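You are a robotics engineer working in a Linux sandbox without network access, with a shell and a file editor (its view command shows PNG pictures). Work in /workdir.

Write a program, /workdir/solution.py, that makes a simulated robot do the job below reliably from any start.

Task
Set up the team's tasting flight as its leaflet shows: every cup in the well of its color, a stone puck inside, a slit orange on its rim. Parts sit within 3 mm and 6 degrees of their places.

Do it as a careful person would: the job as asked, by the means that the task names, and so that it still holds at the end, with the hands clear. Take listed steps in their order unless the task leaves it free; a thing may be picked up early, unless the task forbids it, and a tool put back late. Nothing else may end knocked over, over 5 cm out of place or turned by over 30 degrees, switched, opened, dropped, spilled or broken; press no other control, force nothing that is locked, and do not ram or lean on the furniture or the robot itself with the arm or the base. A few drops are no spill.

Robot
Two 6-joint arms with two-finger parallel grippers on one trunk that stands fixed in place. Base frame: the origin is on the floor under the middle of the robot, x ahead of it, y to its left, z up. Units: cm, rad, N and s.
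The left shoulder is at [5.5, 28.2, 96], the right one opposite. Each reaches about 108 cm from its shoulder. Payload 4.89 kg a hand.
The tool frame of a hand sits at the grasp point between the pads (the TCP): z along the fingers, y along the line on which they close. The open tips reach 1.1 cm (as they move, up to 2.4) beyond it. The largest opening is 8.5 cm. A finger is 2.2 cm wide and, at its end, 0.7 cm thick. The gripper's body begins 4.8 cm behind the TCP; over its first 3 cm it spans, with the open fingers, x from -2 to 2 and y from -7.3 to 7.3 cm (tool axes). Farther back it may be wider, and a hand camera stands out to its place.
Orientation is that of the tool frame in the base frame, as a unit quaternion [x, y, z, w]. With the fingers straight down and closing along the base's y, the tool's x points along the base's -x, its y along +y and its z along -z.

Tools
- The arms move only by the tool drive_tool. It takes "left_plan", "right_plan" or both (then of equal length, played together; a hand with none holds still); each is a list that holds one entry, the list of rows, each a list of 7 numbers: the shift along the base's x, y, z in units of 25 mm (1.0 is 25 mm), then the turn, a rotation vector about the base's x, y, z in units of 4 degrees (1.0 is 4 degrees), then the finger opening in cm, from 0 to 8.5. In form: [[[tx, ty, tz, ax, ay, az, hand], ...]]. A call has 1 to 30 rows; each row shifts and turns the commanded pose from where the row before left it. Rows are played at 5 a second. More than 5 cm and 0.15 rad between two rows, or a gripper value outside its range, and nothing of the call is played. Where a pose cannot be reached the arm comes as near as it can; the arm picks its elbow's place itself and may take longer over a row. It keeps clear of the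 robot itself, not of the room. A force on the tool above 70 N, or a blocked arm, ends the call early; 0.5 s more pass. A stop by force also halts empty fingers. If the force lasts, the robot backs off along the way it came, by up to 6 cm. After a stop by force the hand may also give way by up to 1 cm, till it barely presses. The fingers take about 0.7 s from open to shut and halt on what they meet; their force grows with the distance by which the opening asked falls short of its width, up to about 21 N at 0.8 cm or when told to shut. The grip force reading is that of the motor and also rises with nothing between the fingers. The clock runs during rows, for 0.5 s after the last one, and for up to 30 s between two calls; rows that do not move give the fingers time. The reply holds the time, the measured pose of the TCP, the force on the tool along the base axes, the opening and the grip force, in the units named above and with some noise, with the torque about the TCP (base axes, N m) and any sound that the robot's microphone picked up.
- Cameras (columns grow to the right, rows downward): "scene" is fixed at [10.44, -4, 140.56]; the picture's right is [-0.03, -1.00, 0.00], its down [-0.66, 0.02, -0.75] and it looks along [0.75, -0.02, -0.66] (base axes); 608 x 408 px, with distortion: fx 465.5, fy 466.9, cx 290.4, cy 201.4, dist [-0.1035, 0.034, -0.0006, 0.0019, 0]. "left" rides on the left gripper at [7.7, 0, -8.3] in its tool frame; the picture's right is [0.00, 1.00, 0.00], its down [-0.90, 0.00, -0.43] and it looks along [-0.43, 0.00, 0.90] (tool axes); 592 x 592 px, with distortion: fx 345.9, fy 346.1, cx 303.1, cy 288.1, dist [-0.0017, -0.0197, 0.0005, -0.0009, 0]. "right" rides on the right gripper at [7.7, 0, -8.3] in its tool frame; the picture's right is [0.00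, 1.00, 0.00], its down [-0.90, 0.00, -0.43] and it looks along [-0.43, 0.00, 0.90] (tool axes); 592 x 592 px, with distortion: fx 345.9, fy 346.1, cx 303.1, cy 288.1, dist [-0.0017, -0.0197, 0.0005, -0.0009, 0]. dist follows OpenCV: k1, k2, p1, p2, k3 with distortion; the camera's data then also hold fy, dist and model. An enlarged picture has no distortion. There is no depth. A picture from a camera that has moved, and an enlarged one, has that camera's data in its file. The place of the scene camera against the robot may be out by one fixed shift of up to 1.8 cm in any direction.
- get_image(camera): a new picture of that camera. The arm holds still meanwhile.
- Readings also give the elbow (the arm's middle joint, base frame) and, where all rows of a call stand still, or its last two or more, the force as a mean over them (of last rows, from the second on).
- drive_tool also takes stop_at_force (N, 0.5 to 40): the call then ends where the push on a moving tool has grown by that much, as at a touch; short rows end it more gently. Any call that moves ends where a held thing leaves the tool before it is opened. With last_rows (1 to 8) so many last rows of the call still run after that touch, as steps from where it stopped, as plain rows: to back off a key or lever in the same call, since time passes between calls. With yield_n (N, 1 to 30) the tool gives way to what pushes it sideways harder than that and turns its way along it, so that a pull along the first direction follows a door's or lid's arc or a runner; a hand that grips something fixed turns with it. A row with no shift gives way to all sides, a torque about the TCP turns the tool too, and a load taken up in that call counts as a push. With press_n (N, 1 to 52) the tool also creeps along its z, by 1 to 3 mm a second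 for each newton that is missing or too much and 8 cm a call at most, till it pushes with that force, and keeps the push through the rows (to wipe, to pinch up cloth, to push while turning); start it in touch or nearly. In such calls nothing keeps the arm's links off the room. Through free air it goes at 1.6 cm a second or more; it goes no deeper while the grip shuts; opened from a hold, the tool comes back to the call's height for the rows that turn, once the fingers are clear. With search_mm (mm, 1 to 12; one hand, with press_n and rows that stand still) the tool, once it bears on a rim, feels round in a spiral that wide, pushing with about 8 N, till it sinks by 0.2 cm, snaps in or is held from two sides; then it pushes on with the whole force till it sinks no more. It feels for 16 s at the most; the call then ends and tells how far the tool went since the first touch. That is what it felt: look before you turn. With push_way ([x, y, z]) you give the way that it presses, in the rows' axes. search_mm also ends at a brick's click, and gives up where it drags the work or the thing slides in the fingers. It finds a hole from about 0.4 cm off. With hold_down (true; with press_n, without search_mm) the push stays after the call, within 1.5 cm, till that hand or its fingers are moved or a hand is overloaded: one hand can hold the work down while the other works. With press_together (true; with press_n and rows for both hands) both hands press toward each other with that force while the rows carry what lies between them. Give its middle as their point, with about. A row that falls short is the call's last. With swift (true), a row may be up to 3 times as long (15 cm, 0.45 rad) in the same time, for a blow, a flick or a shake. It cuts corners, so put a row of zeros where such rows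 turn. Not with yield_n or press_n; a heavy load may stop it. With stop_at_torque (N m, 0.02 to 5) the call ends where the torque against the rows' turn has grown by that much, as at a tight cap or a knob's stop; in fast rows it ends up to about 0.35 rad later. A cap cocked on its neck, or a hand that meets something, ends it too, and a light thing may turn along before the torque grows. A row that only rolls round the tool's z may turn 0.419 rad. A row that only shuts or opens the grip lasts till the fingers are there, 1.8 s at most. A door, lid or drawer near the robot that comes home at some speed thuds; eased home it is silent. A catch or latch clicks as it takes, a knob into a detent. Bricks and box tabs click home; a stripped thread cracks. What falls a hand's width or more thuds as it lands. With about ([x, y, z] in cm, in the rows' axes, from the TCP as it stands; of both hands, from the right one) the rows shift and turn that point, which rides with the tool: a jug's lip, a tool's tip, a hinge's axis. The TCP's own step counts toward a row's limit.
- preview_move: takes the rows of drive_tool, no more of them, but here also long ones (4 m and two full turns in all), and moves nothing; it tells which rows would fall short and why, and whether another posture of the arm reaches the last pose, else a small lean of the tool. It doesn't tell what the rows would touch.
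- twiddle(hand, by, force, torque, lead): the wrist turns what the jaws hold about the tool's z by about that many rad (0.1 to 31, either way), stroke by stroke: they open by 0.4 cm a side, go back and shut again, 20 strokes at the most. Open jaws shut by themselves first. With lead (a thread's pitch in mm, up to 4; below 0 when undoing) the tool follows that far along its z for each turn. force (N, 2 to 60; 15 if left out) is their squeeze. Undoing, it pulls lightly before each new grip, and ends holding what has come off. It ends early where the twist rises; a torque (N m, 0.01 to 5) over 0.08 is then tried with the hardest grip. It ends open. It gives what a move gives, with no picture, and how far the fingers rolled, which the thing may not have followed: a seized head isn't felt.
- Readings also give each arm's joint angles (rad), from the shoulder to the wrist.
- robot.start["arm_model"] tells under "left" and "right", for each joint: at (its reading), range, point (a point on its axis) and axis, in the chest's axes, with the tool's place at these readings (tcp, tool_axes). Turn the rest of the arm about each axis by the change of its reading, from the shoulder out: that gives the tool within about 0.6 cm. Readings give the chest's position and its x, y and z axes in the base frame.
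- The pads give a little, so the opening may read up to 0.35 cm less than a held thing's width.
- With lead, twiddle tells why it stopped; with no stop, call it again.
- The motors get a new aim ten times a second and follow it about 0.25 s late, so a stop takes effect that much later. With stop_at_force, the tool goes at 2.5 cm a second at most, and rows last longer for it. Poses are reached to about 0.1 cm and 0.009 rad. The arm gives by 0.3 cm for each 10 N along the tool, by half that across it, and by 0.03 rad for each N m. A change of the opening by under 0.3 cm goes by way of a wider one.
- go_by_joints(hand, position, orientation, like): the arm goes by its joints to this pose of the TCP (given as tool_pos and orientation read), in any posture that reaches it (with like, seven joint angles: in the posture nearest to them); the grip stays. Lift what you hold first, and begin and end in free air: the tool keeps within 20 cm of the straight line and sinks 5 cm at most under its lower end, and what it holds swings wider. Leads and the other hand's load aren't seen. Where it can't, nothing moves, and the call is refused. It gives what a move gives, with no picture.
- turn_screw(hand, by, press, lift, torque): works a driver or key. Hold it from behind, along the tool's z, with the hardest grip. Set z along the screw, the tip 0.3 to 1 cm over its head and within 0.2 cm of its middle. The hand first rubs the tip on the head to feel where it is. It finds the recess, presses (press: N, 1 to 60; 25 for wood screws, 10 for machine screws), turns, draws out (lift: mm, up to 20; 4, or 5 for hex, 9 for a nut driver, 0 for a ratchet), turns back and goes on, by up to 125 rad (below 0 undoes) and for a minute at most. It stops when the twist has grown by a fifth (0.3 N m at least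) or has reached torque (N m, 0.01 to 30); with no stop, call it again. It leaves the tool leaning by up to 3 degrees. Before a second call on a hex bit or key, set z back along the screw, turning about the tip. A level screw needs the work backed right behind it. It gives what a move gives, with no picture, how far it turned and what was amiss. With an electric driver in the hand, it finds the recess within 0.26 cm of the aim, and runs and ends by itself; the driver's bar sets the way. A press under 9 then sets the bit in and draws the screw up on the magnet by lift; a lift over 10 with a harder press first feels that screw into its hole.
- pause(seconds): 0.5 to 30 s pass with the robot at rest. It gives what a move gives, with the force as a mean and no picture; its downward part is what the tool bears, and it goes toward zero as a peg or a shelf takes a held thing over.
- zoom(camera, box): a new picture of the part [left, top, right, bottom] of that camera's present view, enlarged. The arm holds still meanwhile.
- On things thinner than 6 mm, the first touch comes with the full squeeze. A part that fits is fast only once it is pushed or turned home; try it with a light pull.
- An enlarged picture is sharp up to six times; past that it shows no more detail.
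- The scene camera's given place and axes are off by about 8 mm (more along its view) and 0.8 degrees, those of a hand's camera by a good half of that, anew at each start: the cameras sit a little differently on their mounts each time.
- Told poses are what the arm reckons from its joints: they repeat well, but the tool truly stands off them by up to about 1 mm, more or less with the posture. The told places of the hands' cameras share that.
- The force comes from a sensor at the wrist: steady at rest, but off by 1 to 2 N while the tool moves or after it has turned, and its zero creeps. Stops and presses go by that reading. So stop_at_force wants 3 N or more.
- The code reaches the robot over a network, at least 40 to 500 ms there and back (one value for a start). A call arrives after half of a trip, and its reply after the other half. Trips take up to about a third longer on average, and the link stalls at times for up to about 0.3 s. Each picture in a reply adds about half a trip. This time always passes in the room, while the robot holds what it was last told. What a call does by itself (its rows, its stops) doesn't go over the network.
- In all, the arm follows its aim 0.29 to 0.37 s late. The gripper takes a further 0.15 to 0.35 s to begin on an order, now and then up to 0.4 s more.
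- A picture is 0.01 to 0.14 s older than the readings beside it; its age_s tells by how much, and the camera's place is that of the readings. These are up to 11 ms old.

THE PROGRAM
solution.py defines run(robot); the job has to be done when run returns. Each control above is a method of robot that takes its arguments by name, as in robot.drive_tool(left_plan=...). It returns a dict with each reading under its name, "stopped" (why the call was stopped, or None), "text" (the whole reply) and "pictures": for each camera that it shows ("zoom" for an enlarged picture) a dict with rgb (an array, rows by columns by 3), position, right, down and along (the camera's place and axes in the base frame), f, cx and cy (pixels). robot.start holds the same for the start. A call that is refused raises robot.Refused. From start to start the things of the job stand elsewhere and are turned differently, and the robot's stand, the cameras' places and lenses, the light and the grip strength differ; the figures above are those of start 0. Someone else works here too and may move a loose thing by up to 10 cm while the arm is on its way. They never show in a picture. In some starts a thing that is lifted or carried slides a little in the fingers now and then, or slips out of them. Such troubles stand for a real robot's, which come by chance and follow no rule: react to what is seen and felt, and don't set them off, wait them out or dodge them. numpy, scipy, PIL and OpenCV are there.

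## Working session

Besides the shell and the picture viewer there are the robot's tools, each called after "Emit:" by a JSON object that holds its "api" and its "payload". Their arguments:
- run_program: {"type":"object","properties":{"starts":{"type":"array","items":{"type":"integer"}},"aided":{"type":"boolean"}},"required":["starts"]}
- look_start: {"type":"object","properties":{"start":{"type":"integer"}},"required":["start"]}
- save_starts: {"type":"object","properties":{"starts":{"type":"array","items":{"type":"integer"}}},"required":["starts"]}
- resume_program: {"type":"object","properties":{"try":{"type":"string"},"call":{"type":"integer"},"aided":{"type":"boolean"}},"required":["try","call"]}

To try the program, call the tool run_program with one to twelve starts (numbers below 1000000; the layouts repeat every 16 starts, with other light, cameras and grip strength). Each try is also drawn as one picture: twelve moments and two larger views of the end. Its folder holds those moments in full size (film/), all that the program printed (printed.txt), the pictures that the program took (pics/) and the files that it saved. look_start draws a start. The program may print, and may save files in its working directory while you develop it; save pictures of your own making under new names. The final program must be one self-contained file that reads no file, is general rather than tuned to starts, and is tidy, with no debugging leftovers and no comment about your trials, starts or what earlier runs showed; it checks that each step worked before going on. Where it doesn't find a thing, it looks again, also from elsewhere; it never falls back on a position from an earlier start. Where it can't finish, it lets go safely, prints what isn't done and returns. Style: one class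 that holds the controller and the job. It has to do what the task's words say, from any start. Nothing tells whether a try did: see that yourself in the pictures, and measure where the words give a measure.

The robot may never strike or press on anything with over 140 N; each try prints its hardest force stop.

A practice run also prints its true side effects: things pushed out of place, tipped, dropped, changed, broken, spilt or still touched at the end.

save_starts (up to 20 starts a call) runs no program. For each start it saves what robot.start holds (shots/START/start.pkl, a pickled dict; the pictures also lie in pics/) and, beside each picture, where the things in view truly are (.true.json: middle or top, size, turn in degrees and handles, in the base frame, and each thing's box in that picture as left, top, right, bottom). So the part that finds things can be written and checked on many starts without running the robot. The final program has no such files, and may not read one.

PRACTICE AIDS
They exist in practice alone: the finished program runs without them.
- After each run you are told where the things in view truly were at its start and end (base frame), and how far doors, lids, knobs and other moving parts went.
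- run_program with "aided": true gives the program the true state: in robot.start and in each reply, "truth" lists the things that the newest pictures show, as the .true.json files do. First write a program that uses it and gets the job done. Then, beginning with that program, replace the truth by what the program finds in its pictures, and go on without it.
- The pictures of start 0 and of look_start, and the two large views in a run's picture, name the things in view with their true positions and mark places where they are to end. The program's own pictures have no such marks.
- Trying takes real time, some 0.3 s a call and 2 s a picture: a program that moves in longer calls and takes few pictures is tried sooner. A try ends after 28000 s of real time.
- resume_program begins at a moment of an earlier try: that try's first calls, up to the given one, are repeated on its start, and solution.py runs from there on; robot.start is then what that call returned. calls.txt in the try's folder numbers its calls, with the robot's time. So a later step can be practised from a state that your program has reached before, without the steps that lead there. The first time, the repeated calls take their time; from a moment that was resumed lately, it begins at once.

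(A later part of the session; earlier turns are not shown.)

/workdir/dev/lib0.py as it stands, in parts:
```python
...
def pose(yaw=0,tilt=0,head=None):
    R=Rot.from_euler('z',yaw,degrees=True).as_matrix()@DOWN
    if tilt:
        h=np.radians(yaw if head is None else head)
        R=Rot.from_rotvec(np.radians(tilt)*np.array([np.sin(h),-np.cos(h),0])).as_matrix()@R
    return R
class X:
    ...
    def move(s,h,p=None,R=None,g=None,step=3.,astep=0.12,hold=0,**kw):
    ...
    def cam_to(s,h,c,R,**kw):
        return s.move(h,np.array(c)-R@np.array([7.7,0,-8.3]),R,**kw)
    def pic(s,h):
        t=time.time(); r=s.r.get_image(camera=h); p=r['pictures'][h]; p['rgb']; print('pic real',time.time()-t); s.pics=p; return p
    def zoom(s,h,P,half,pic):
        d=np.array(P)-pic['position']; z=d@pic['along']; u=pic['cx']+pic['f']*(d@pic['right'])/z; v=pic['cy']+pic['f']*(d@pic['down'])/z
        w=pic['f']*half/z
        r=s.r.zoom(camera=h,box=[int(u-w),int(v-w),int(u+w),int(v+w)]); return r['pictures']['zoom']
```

Emit:
{"api": "run_program", "payload": {"starts": [0]}}

```text
start 0: the program crashed; ended at 7 s after 6 calls; force stops 0; side effects: none; picture: runs/005_start0/film.png
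truly, at the start (base frame, cm): red tasting cup middle [88.8, -3.8, 76.8], turned -42.0 degrees; chilling stone puck middle [50.0, -3.5, 74.8], turned 171.0 degrees; orange half-wheel middle [75.4, -32.5, 75.9], turned 46.0 degrees; yellow tasting cup middle [77.2, 21.4, 76.8], turned 43.0 degrees; chilling stone puck middle [53.2, -11.0, 74.8], turned 16.0 degrees; orange half-wheel middle [78.5, -35.6, 75.9], turned 46.0 degrees; green tasting cup middle [96.3, -9.1, 76.8], turned -104.0 degrees; chilling stone puck middle [71.4, -27.7, 74.8], turned 117.0 degrees; orange half-wheel middle [81.7, -38.7, 75.9], turned 46.0 degrees; pink tasting cup middle [77.1, 9.5, 76.8], turned 103.0 degrees; chilling stone puck middle [61.6, -18.7, 74.8], turned -47.0 degrees; orange half-wheel middle [84.8, -41.8, 75.9], turned 46.0 degrees; blue tasting cup middle [81.9, 1.4, 76.8], turned -39.0 degrees; chilling stone puck middle [68.8, -16.4, 74.8], turned -161.0 degrees; orange half-wheel middle [88.0, -44.8, 75.9], turned 46.0 degrees; tasting flight leaflet middle [106.6, 5.7, 87.3], turned -40.0 degrees
truly, at the end (base frame, cm): red tasting cup middle [88.8, -3.8, 76.8], turned -42.0 degrees; chilling stone puck middle [50.0, -3.5, 74.8], turned 171.0 degrees; orange half-wheel middle [75.4, -32.5, 75.9], turned 46.0 degrees; yellow tasting cup middle [77.2, 21.4, 76.8], turned 43.0 degrees; chilling stone puck middle [53.2, -11.0, 74.8], turned 16.0 degrees; orange half-wheel middle [78.5, -35.6, 75.9], turned 46.0 degrees; green tasting cup middle [96.3, -9.1, 76.8], turned -104.0 degrees; chilling stone puck middle [71.4, -27.7, 74.8], turned 117.0 degrees; orange half-wheel middle [81.7, -38.7, 75.9], turned 46.0 degrees; pink tasting cup middle [77.1, 9.5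, 76.8], turned 103.0 degrees; chilling stone puck middle [61.6, -18.7, 74.8], turned -47.0 degrees; orange half-wheel middle [84.8, -41.8, 75.9], turned 46.0 degrees; blue tasting cup middle [81.9, 1.4, 76.8], turned -39.0 degrees; chilling stone puck middle [68.8, -16.4, 74.8], turned -161.0 degrees; orange half-wheel middle [88.0, -44.8, 75.9], turned 46.0 degrees; tasting flight leaflet middle [106.6, 5.7, 87.3], turned -40.0 degrees
right t 1.8 real 1.8 pos [ 60.   -27.95 104.95] err [ 0.    0.05 -0.05] rot 0.00 F [-0.1, -0.2, 0.4] gap 8.51 0.0 None []
time_s: 1.8
left_tool_pos: [71.92, 26.06, 98.63]
left_orientation: [0.001, 1.0, 0.0, 0.0]
left_force: [0.0, -0.1, -0.3]
left_mean force: [-0.17, -0.29, -0.25]
left_ft_torque: [0.01, 0.0, -0.02]
left_finger_gap: 8.51
left_grasp_force: 0.0
left_joint angles: [0.038, 0.461, 0.0, 1.4, 1.861, 1.571, 0.037]
left_elbow: [24.91, 40.61, 134.11]
right_tool_pos: [60.0, -27.95, 104.95]
right_orientation: [0.0, 1.0, 0.0, 0.0]
right_force: [-0.1, -0.2, 0.4]
right_mean force: [0.34, 0.14, 0.37]
right_ft_torque: [0.02, -0.01, 0.01]
right_finger_gap: 8.51
right_grasp_force: 0.0
right_joint angles: [0.012, 0.141, 0.0, 1.658, 1.801, 1.571, 0.012]
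right_elbow: [12.0, -41.19, 138.11]
right joints allow a turn about the tool's z of: [2.967, -2.967]
chest position: [0.02, 0.01, 95.98]
chest axes: [[1.0, 0.0, 0.0], [0.0, 1.0, 0.0], [0.0, 0.0, 1.0]]
dict_keys(['stopped', 'text', 'time_s', 'left_tool_pos', 'left_orientation', 'left_force', 'left_mean force', 'left_ft_torque', 'left_finger_gap', 'left_grasp_force', 'left_joint angles', 'left_elbow', 'right_tool_pos', 'right_orientation', 'right_force', 'right_mean force', 'right_ft_torque', 'right_finger_gap', 'right_grasp_force', 'right_joint angles', 'right_elbow', "right joints allow a turn about the tool's z of", 'chest position', 'chest axes', 'pictures'])
right t 5.8 real 2.2 pos [100.19 -21.53  97.69] err [ 0.076 -0.009  0.072] rot 0.19 F [-1.5, -2.9, -3.4] gap 8.51 0.1 None []
pic real 1.8692173957824707
Traceback (most recent call last):
  File "solution.py", line 49, in run
    x.zoom('right',[92,9.5,80],8,p)
    ~~~~~~^^^^^^^^^^^^^^^^^^^^^^^^^
  File "solution.py", line 39, in zoom
    r=s.r.zoom(camera=h,box=[int(u-w),int(v-w),int(u+w),int(v+w)]); return r['pictures']['zoom']
Refused: 633 is not a number from 0 to 592
```

```bash
cd /workdir; cat > dev/mont.py <<'E'
import sys
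from PIL import Image
# mont.py out cols size files...
out,cols,size=sys.argv[1],int(sys.argv[2]),int(sys.argv[3]); fs=sys.argv[4:]
ims=[Image.open(f).convert('RGB') for f in fs]
hh=max(int(size*i.size[1]/i.size[0]) for i in ims)
im=Image.new('RGB',(cols*size,-(-len(fs)//cols)*hh))
for i,a in enumerate(ims): im.paste(a.resize((size,int(size*a.size[1]/a.size[0])),Image.LANCZOS),((i%cols)*size,(i//cols)*hh))
im.save(out)
E
ls runs/005_start0/pics/*.png; python3 dev/mont.py pics/a.png 3 592 $(ls runs/005_start0/pics/*.png | tail -3)
python3 - <<'E'
s=open('dev/lib0.py').read()
s=s.replace("box=[int(u-w),int(v-w),int(u+w),int(v+w)]","box=[int(np.clip(a,0,592)) for a in (u-w,v-w,u+w,v+w)]")
open('dev/lib0.py','w').write(s)
s=open('solution.py').read()
s=s.replace("box=[int(u-w),int(v-w),int(u+w),int(v+w)]","box=[int(np.clip(a,0,592)) for a in (u-w,v-w,u+w,v+w)]")
s=s.replace("    x.zoom('right',[92,9.5,80],8,p)\n","")
open('solution.py','w').write(s)
E
```

```text
runs/005_start0/pics/000_left.png
runs/005_start0/pics/000_right.png
runs/005_start0/pics/000_scene.png
runs/005_start0/pics/004_right.png
runs/005_start0/pics/005_zoom.png
runs/005_start0/pics/006_zoom.png
```

View /workdir/pics/a.png

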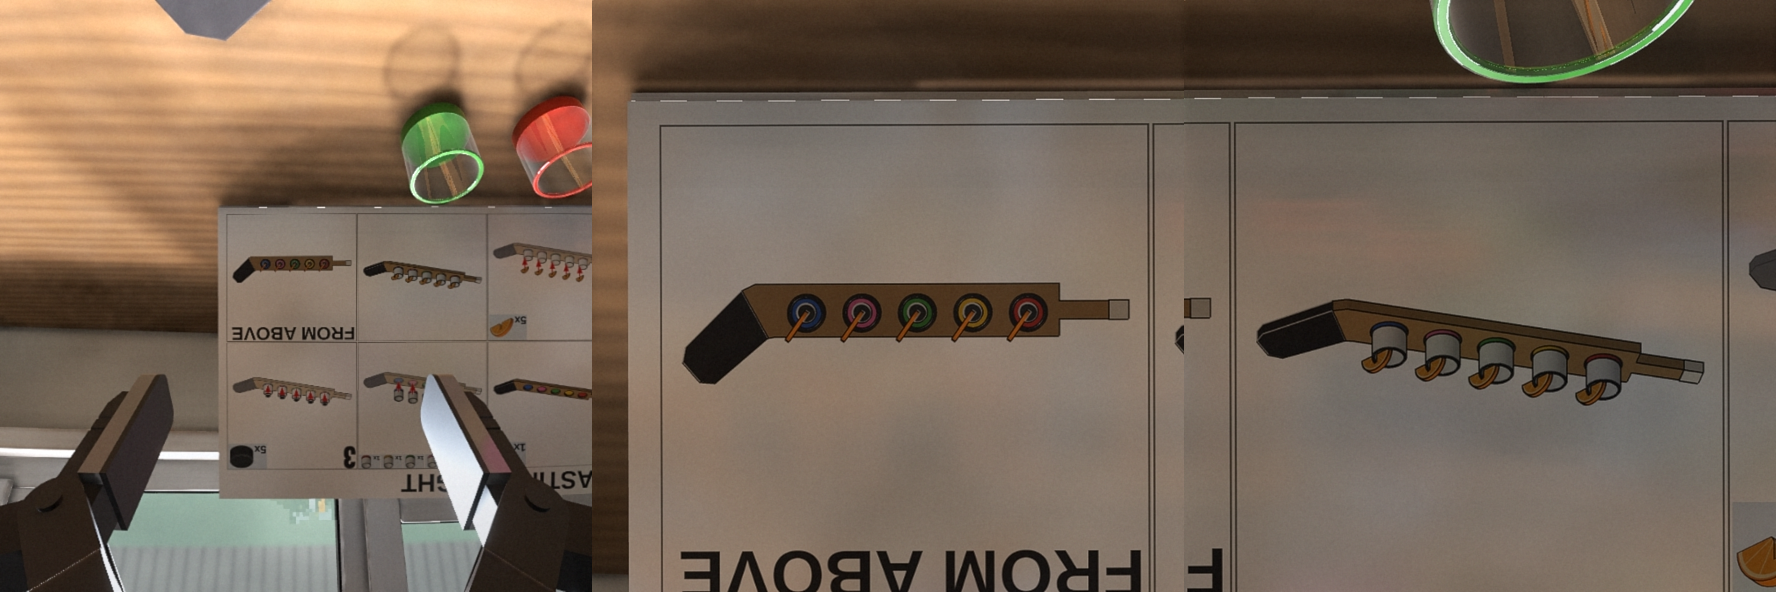

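```bash
cd /workdir; cat dev/lib0.py - > solution.py <<'E'
def run(robot):
    x=X(robot)
    r=x.move('right',[60,-28,105],pose(0),hold=2)
    R=pose(50,40)
    x.cam_to('right',[95,-28,95],R,hold=2)
    p=x.pic('right')
    x.zoom('right',[112,-7.5,79],8,p)
    x.zoom('right',[112,-7.5,79],3,p)
    x.zoom('right',[102,1,79],3.5,p)
    x.zoom('right',[96.3,-9.1,76.8],4,p)
    # orange from the side
    R=pose(-44,30)
    x.cam_to('right',[60,-18,97],R,hold=2)
    x.cam_to('right',[62,-19.5,87],R,hold=2)
    p=x.pic('right')
    x.zoom('right',[75.4,-32.5,75.9],4,p)
    x.zoom('right',[71.4,-27.7,75],3,p)
    x.cam_to('right',[60,-18,100],R,hold=2)
    x.move('right',[77,-6,92],pose(45),hold=2)
    p=x.pic('right')
    x.zoom('right',[76,-8,75],5,p)
    x.zoom('right',[81.9,1.4,77],4,p)
    print(x.last['text'])
    print(robot.preview_move(right_plan=[[[12,0,-4,0,0,0,8.5]]]))
E
```

```text
(no output)
```

Emit:
{"api": "run_program", "payload": {"starts": [0], "aided": true}}

```text
start 0: the program ran to its end; ended at 23 s after 18 calls; force stops 0; side effects: none; picture: runs/006_start0/film.png
truly, at the start (base frame, cm): red tasting cup middle [88.8, -3.8, 76.8], turned -42.0 degrees; chilling stone puck middle [50.0, -3.5, 74.8], turned 171.0 degrees; orange half-wheel middle [75.4, -32.5, 75.9], turned 46.0 degrees; yellow tasting cup middle [77.2, 21.4, 76.8], turned 43.0 degrees; chilling stone puck middle [53.2, -11.0, 74.8], turned 16.0 degrees; orange half-wheel middle [78.5, -35.6, 75.9], turned 46.0 degrees; green tasting cup middle [96.3, -9.1, 76.8], turned -104.0 degrees; chilling stone puck middle [71.4, -27.7, 74.8], turned 117.0 degrees; orange half-wheel middle [81.7, -38.7, 75.9], turned 46.0 degrees; pink tasting cup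 middle [77.1, 9.5, 76.8], turned 103.0 degrees; chilling stone puck middle [61.6, -18.7, 74.8], turned -47.0 degrees; orange half-wheel middle [84.8, -41.8, 75.9], turned 46.0 degrees; blue tasting cup middle [81.9, 1.4, 76.8], turned -39.0 degrees; chilling stone puck middle [68.8, -16.4, 74.8], turned -161.0 degrees; orange half-wheel middle [88.0, -44.8, 75.9], turned 46.0 degrees; tasting flight leaflet middle [106.6, 5.7, 87.3], turned -40.0 degrees
truly, at the end (base frame, cm): red tasting cup middle [88.8, -3.8, 76.8], turned -42.0 degrees; chilling stone puck middle [50.0, -3.5, 74.8], turned 171.0 degrees; orange half-wheel middle [75.4, -32.5, 75.9], turned 46.0 degrees; yellow tasting cup middle [77.2, 21.4, 76.8], turned 43.0 degrees; chilling stone puck middle [53.2, -11.0, 74.8], turned 16.0 degrees; orange half-wheel middle [78.5, -35.6, 75.9], turned 46.0 degrees; green tasting cup middle [96.3, -9.1, 76.8], turned -104.0 degrees; chilling stone puck middle [71.4, -27.7, 74.8], turned 117.0 degrees; pink tasting cup middle [77.1, 9.5, 76.8], turned 103.0 degrees; chilling stone puck middle [61.6, -18.7, 74.8], turned -47.0 degrees; blue tasting cup middle [81.9, 1.4, 76.8], turned -39.0 degrees; chilling stone puck middle [68.8, -16.4, 74.8], turned -161.0 degrees; hockey stick serving board middle [77.7, -9.7, 74.9], turned -45.0 degrees; tasting flight leaflet middle [106.6, 5.7, 87.3], turned -40.0 degrees; garnish rest middle [81.7, -38.7, 74.6], turned -44.0 degrees
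 rad; no clear posture reaches the last pose from here)', 'right hand would fall short': 'row 1 (row 1: joint 3 at its end (1 is at the shoulder); short by 18.2 cm and 0.0 rad; no clear posture reaches the last pose from here)', 'truth': [{'name': 'red tasting cup', 'centre': [88.8, -3.8, 76.8], 'size': [5.2, 5.2, 5.6], 'yaw': -42.0, 'tilt': 0, 'foot_top_z': [74.0, 79.6]}, {'name': 'chilling stone puck', 'centre': [50.0, -3.5, 74.8], 'size': [3.0, 3.0, 1.6], 'yaw': 171.0, 'tilt': 0, 'foot_top_z': [74.0, 75.6]}, {'name': 'orange half-wheel', 'centre': [75.4, -32.5, 75.9], 'size': [5.4, 0.7, 2.7], 'yaw': 46.0, 'tilt': 0, 'foot_top_z': [74.5, 77.2]}, {'name': 'yellow tasting cup', 'centre': [77.2, 21.4, 76.8], 'size': [5.2, 5.2, 5.6], 'yaw': 43.0, 'tilt': 0, 'foot_top_z': [74.0, 79.6]}, {'name': 'chilling stone puck', 'centre': [53.2, -11.0, 74.8], 'size': [3.0, 3.0, 1.6], 'yaw': 16.0, 'tilt': 0, 'foot_top_z': [74.0, 75.6]}, {'name': 'orange half-wheel', 'centre': [78.5, -35.6, 75.9], 'size': [5.4, 0.7, 2.7], 'yaw': 46.0, 'tilt': 0, 'foot_top_z': [74.5, 77.2]}, {'name': 'green tasting cup', 'centre': [96.3, -9.1, 76.8], 'size': [5.2, 5.2, 5.6], 'yaw': -104.0, 'tilt': 0, 'foot_top_z': [74.0, 79.6]}, {'name': 'chilling stone puck', 'centre': [71.4, -27.7, 74.8], 'size': [3.0, 3.0, 1.6], 'yaw': 117.0, 'tilt': 0, 'foot_top_z': [74.0, 75.6]}, {'name': 'orange half-wheel', 'centre': [81.7, -38.7, 75.9], 'size': [5.4, 0.7, 2.7], 'yaw': 46.0, 'tilt': 0, 'foot_top_z': [74.5, 77.2]}, {'name': 'pink tasting cup', 'centre': [77.1, 9.5, 76.8], 'size': [5.2, 5.2, 5.6], 'yaw': 103.0, 'tilt': 0, 'foot_top_z': [74.0, 79.6]}, {'name': 'chilling stone puck', 'centre': [61.6, -18.7, 74.8], 'size': [3.0, 3.0, 1.6], 'yaw': -47.0, 'tilt': 0, 'foot_top_z': [74.0, 75.6]}, {'name': 'orange half-wheel',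 'centre': [84.8, -41.8, 75.9], 'size': [5.4, 0.7, 2.7], 'yaw': 46.0, 'tilt': 0, 'foot_top_z': [74.5, 77.2]}, {'name': 'blue tasting cup', 'centre': [81.9, 1.4, 76.8], 'size': [5.2, 5.2, 5.6], 'yaw': -39.0, 'tilt': 0, 'foot_top_z': [74.0, 79.6]}, {'name': 'chilling stone puck', 'centre': [68.8, -16.4, 74.8], 'size': [3.0, 3.0, 1.6], 'yaw': -161.0, 'tilt': 0, 'foot_top_z': [74.0, 75.6]}, {'name': 'orange half-wheel', 'centre': [88.0, -44.8, 75.9], 'size': [5.4, 0.7, 2.7], 'yaw': 46.0, 'tilt': 0, 'foot_top_z': [74.5, 77.2]}, {'name': 'hockey stick serving board', 'centre': [77.7, -9.7, 74.9], 'size': [67.6, 15.0, 1.9], 'yaw': -45.0, 'tilt': 0, 'foot_top_z': [74.0, 75.9]}], 'pictures': {}}
```

```bash
cd /workdir; ls runs/006_start0/pics/*.png; grep -E '^(right t|pic)' runs/006_start0/printed.txt; python3 dev/mont.py pics/a.png 3 592 $(ls runs/006_start0/pics/*.png | tail -n +6 | head -9)
```

```text
runs/006_start0/pics/000_left.png
runs/006_start0/pics/000_right.png
runs/006_start0/pics/000_scene.png
runs/006_start0/pics/004_right.png
runs/006_start0/pics/005_zoom.png
runs/006_start0/pics/006_zoom.png
runs/006_start0/pics/007_zoom.png
runs/006_start0/pics/008_zoom.png
runs/006_start0/pics/012_right.png
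runs/006_start0/pics/013_zoom.png
runs/006_start0/pics/014_zoom.png
runs/006_start0/pics/018_right.png
runs/006_start0/pics/019_zoom.png
runs/006_start0/pics/020_zoom.png
right t 1.8 real 1.2 pos [ 60.   -27.95 104.95] err [ 0.    0.05 -0.05] rot 0.00 F [-0.1, -0.2, 0.4] gap 8.51 0.0 None []
right t 6.0 real 2.8 pos [102.17 -19.4   93.58] err [-0.051 -0.005 -0.011] rot 0.29 F [-1.8, -3.6, -3.5] gap 8.51 0.1 None []
pic real 1.8804042339324951
right t 11.9 real 4.2 pos [ 67.71 -25.61  93.75] err [-0.072 -0.095  0.088] rot 0.37 F [1.4, 0.2, 0.2] gap 8.51 0.0 None []
right t 13.9 real 5.0 pos [ 69.79 -27.03  83.66] err [ 0.008 -0.015 -0.002] rot 0.13 F [1.1, -0.1, 0.2] gap 8.51 0.1 None []
pic real 4.300950050354004
right t 17.3 real 3.8 pos [ 67.77 -25.5   96.69] err [-0.012  0.015  0.028] rot 0.13 F [1.4, 0.1, 0.4] gap 8.51 0.1 None []
right t 21.4 real 9.6 pos [77.   -6.02 92.01] err [ 0.   -0.02  0.01] rot 0.29 F [-1.3, -0.8, -0.9] gap 8.51 0.1 None []
pic real 2.3322176933288574
```

View /workdir/pics/a.png

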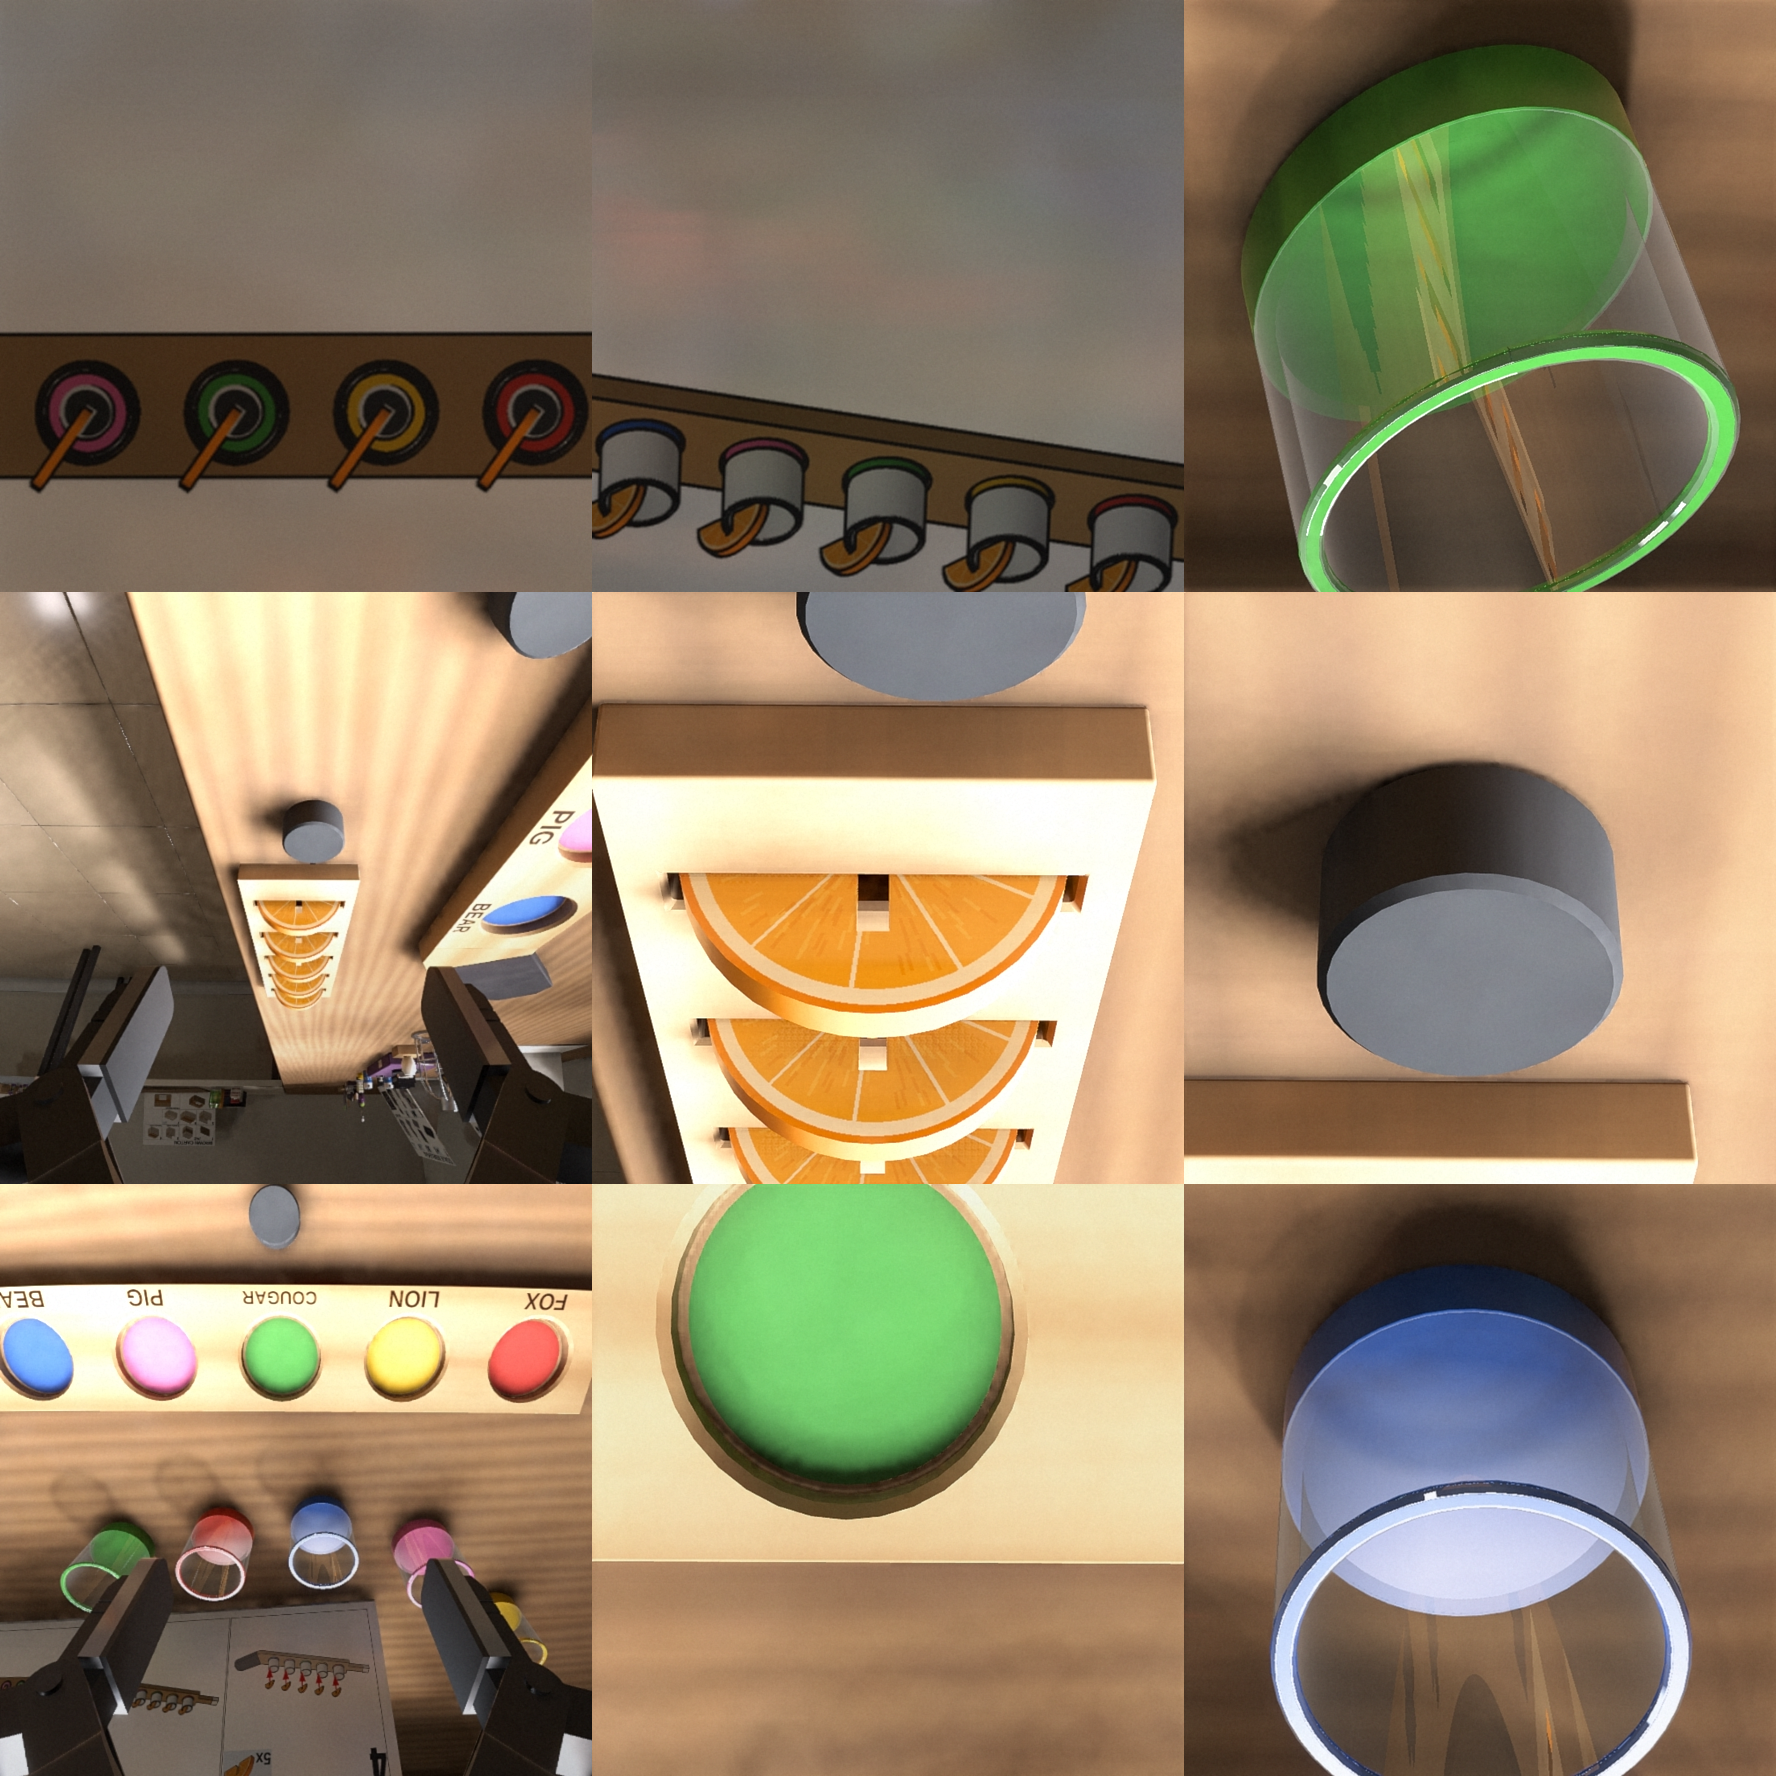

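```bash
cd /workdir; cat > dev/m1.py <<'E'
import cv2,json,numpy as np
np.set_printoptions(precision=3,suppress=True)
def load(p):
    c=json.load(open(p+'.json')); c={k:(np.array(v) if isinstance(v,list) else v) for k,v in c.items()}; c['rgb']=cv2.imread(p+'.png')[...,::-1]; return c
def back(c,uv,z):
    d=c['along']+c['right']*(uv[0]-c['cx'])/c['f']+c['down']*(uv[1]-c['cy'])/c['f']; return c['position']+d*(z-c['position'][2])/d[2]
c=load('runs/006_start0/pics/006_zoom'); im=c['rgb'].astype(float)
m=((im[...,0]>85)&(im[...,0]>1.7*im[...,1])&(im[...,1]>1.8*im[...,2])).astype(np.uint8)
n,l,st,ce=cv2.connectedComponentsWithStats(m)
for i in range(1,n):
    if st[i,4]>400:
        y,x=np.nonzero(l==i); w,v=np.linalg.eigh(np.cov(x,y)); print(ce[i],st[i,4],np.degrees(np.arctan2(v[1,1],v[0,1])),np.sqrt(12*w))
g=im.sum(2)
for x0 in (86,236,385):
    print('col',[ (np.nonzero(np.diff((g[345:472,x0+12]<115).astype(int)))[0]+345).tolist()], )
print('row',(np.nonzero(np.diff((g[410]<115).astype(int)))[0]).tolist())
for x in (20,160,310,460,580): print(x,np.argmin(g[320:345,x])+320,np.argmin(g[470:490,x])+470)
c=load('runs/006_start0/pics/018_right')
for uv in [(38,175),(158,172),(281,171),(405,171),(523,171)]:
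    p=back(c,uv,74.9); d=p[:2]-[77.7,-9.7]; print(p,(d[0]-d[1])/2**.5,(d[0]+d[1])/2**.5)
for uv in [(281,101),(281,229),(580,229)]:
    p=back(c,uv,75.9); d=p[:2]-[77.7,-9.7]; print(p,(d[0]-d[1])/2**.5,(d[0]+d[1])/2**.5)
for uv in [(323,376),(211,386)]: print(back(c,uv,79.6))
E
python3 dev/m1.py
```

```text
[508.537 448.134] 725 125.26443385176114 [ 8.355 85.527]
[359.7   447.947] 693 125.12868282875658 [ 8.015 85.644]
[ 60.613 449.8  ] 630 124.86936170652716 [ 7.617 82.169]
[210.034 448.882] 638 124.92707476028356 [ 7.759 81.649]
col [[359, 376, 385, 386, 393, 432, 434, 438, 449, 465]]
col [[359, 387, 393, 431, 434, 464]]
col [[359, 375, 385, 386, 393, 431, 433, 437, 448, 464]]
row [33, 49, 64, 92, 95, 110, 111, 115, 124, 141, 181, 207, 214, 232, 234, 240, 244, 258, 260, 290, 331, 347, 363, 381, 383, 390, 394, 407, 410, 414, 424, 439, 481, 498, 500, 502, 503, 504, 512, 530, 533, 539, 544, 557, 559, 564, 567, 569, 571, 588]
20 334 477
160 334 477
310 334 476
460 334 476
580 334 476
[ 86.999 -22.274  74.9  ] 15.466702789395297 -2.3161095576947193
[ 80.845 -16.436  74.9  ] 6.987090220103214 -2.5391965523895093
[ 74.688 -10.405  74.9  ] -1.631559803131419 -2.6279958873010063
[68.542 -4.29  74.9  ] -10.300704980300063 -2.6501347212315722
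[62.699  1.523 74.9  ] -18.543226887979564 -2.6711840657694528
[ 71.561 -13.299  75.9  ] -1.7964034161341242 -6.885999326821122
[77.452 -7.693 75.9  ] -1.594472300692748 1.2442189709809914
[62.182  7.493 75.9  ] -23.129903347659344 1.1846427747934118
[82.499  1.762 79.6  ]
[89.221 -3.563 79.6  ]
```

```bash
cd /workdir
cat > dev/t_board.py <<'E'
import numpy as np,cv2,pickle,sys,time,json
HUES={'red':(2,13),'yellow':(49,11),'green':(118,40),'pink':(320,25),'blue':(218,22)}
def project(view,P):
    d=P-view['position']; z=d@view['along']; z=np.where(z>1,z,np.nan)
    x,y=d@view['right']/z,d@view['down']/z
    k1,k2,p1,p2,k3=view.get('dist',np.zeros(5))
    r2=x*x+y*y; r2=np.where(r2<1.8,r2,np.nan); k=1+r2*(k1+r2*(k2+r2*k3))
    return np.stack([view['cx']+view['f']*(x*k+2*p1*x*y+p2*(r2+2*x*x)),view['cy']+view.get('fy',view['f'])*(y*k+2*p2*x*y+p1*(r2+2*y*y))],-1)
def sample(im,uv):
    return cv2.remap(im,np.nan_to_num(uv,nan=-9).astype(np.float32),None,cv2.INTER_LINEAR)
def tints(rgb):
    h,s,v=cv2.split(cv2.cvtColor(cv2.GaussianBlur(rgb,(0,0),0.8).astype(np.float32)/255,cv2.COLOR_RGB2HSV))
    w=np.clip(s*v/(v+.05)/0.3,0,1)
    return [w*np.exp(-(((h-a+180)%360-180)/b)**2) for a,b in HUES.values()]
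def disc(r0,r1,cell):
    n=int(r1/cell); d=np.hypot(*np.mgrid[-n:n+1,-n:n+1])*cell; k=((d>=r0)&(d<=r1)).astype(np.float32); return k/k.sum()
def find(view):
    cell=.5; xs,ys=np.arange(15,125,cell),np.arange(-95,95,cell)
    P=np.stack(np.broadcast_arrays(xs[None],ys[:,None],75.2),-1); uv=project(view,P)
    maps=[]
    for t in tints(view['rgb']):
        m=sample(t,uv); maps.append(np.sqrt(np.clip(cv2.filter2D(m,-1,disc(0,1.8,cell))-cv2.filter2D(m,-1,disc(3.2,4,cell)),0,1)))
    out=[]
    for yaw in np.arange(-180,180,2):
        c,s=np.cos(np.radians(yaw)),np.sin(np.radians(yaw))
        tot=sum(cv2.warpAffine(m,np.float32([[1,0,-(k-2)*8.5*c/cell],[0,1,-(k-2)*8.5*s/cell]]),m.shape[::-1]) for k,m in enumerate(maps))
        i,j=np.unravel_index(tot.argmax(),tot.shape); out.append((tot[i,j],xs[j],ys[i],yaw))
    b=max(out); sec=max(o for o in out if abs((o[3]-b[3]+180)%360-180)>25)
    return b,sec
for s in range(32):
    d=pickle.load(open(f'shots/{s}/start.pkl','rb')); t=time.time()
    b,sec=find(d['pictures']['scene']); print(s,np.round(b,2),np.round(sec[0],2),round(time.time()-t,1))
E
python3 dev/t_board.py
```

```text
0 [  4.44  75.   -11.5  -46.  ] 2.04 0.3
1 [  4.61  80.5    0.   -46.  ] 2.09 0.3
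2 [  3.69  72.5  -15.   -46.  ] 2.11 0.3
3 [  4.65  81.    -3.   -46.  ] 1.85 0.3
4 [  4.23  70.   -12.5  -46.  ] 1.98 0.3
5 [  3.92  77.   -10.5  -48.  ] 1.97 0.3
6 [  4.76  72.   -15.5  -44.  ] 2.01 0.3
7 [  4.34  73.   -11.   -44.  ] 2.02 0.3
8 [  4.47  76.   -10.5  -44.  ] 2.56 0.3
9 [  4.64  71.5  -13.   -46.  ] 1.99 0.3
10 [  4.62  81.     0.   -90.  ] 2.04 0.3
11 [  4.47  70.   -14.5  -44.  ] 2.08 0.3
12 [  4.39  76.5   -8.   -44.  ] 1.88 0.3
13 [  4.33  73.   -12.5  -44.  ] 1.96 0.3
14 [  4.72  78.    -7.5  -46.  ] 2.08 0.3
15 [ 4.47 63.5  47.5   0.  ] 1.96 0.3
16 [  4.62  73.5   -8.   -46.  ] 2.03 0.3
17 [  4.2  79.5  -4.5 -46. ] 1.94 0.3
18 [  3.95  71.   -17.5  -46.  ] 2.11 0.3
19 [  4.44  80.5   -4.   -44.  ] 1.92 0.3
20 [  4.65  70.5  -15.   -46.  ] 2.05 0.3
21 [  3.57  74.5  -11.   -44.  ] 2.16 0.3
22 [  4.55  72.   -13.5  -44.  ] 1.99 0.3
23 [  4.74  74.   -11.5  -44.  ] 1.89 0.3
24 [  3.96  76.   -10.5  -46.  ] 2.5 0.3
25 [  4.36  71.5  -13.   -44.  ] 1.75 0.3
26 [  4.51  79.    -3.   -90.  ] 1.68 0.3
27 [  4.17  71.5  -13.5  -44.  ] 2.0 0.3
28 [  4.14  77.5   -5.5  -44.  ] 1.79 0.3
29 [  4.54  75.   -10.5  -46.  ] 2.37 0.3
30 [  4.75  77.    -6.5  -44.  ] 1.86 0.3
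31 [ 3.59 64.   43.    0.  ] 1.92 0.3
```

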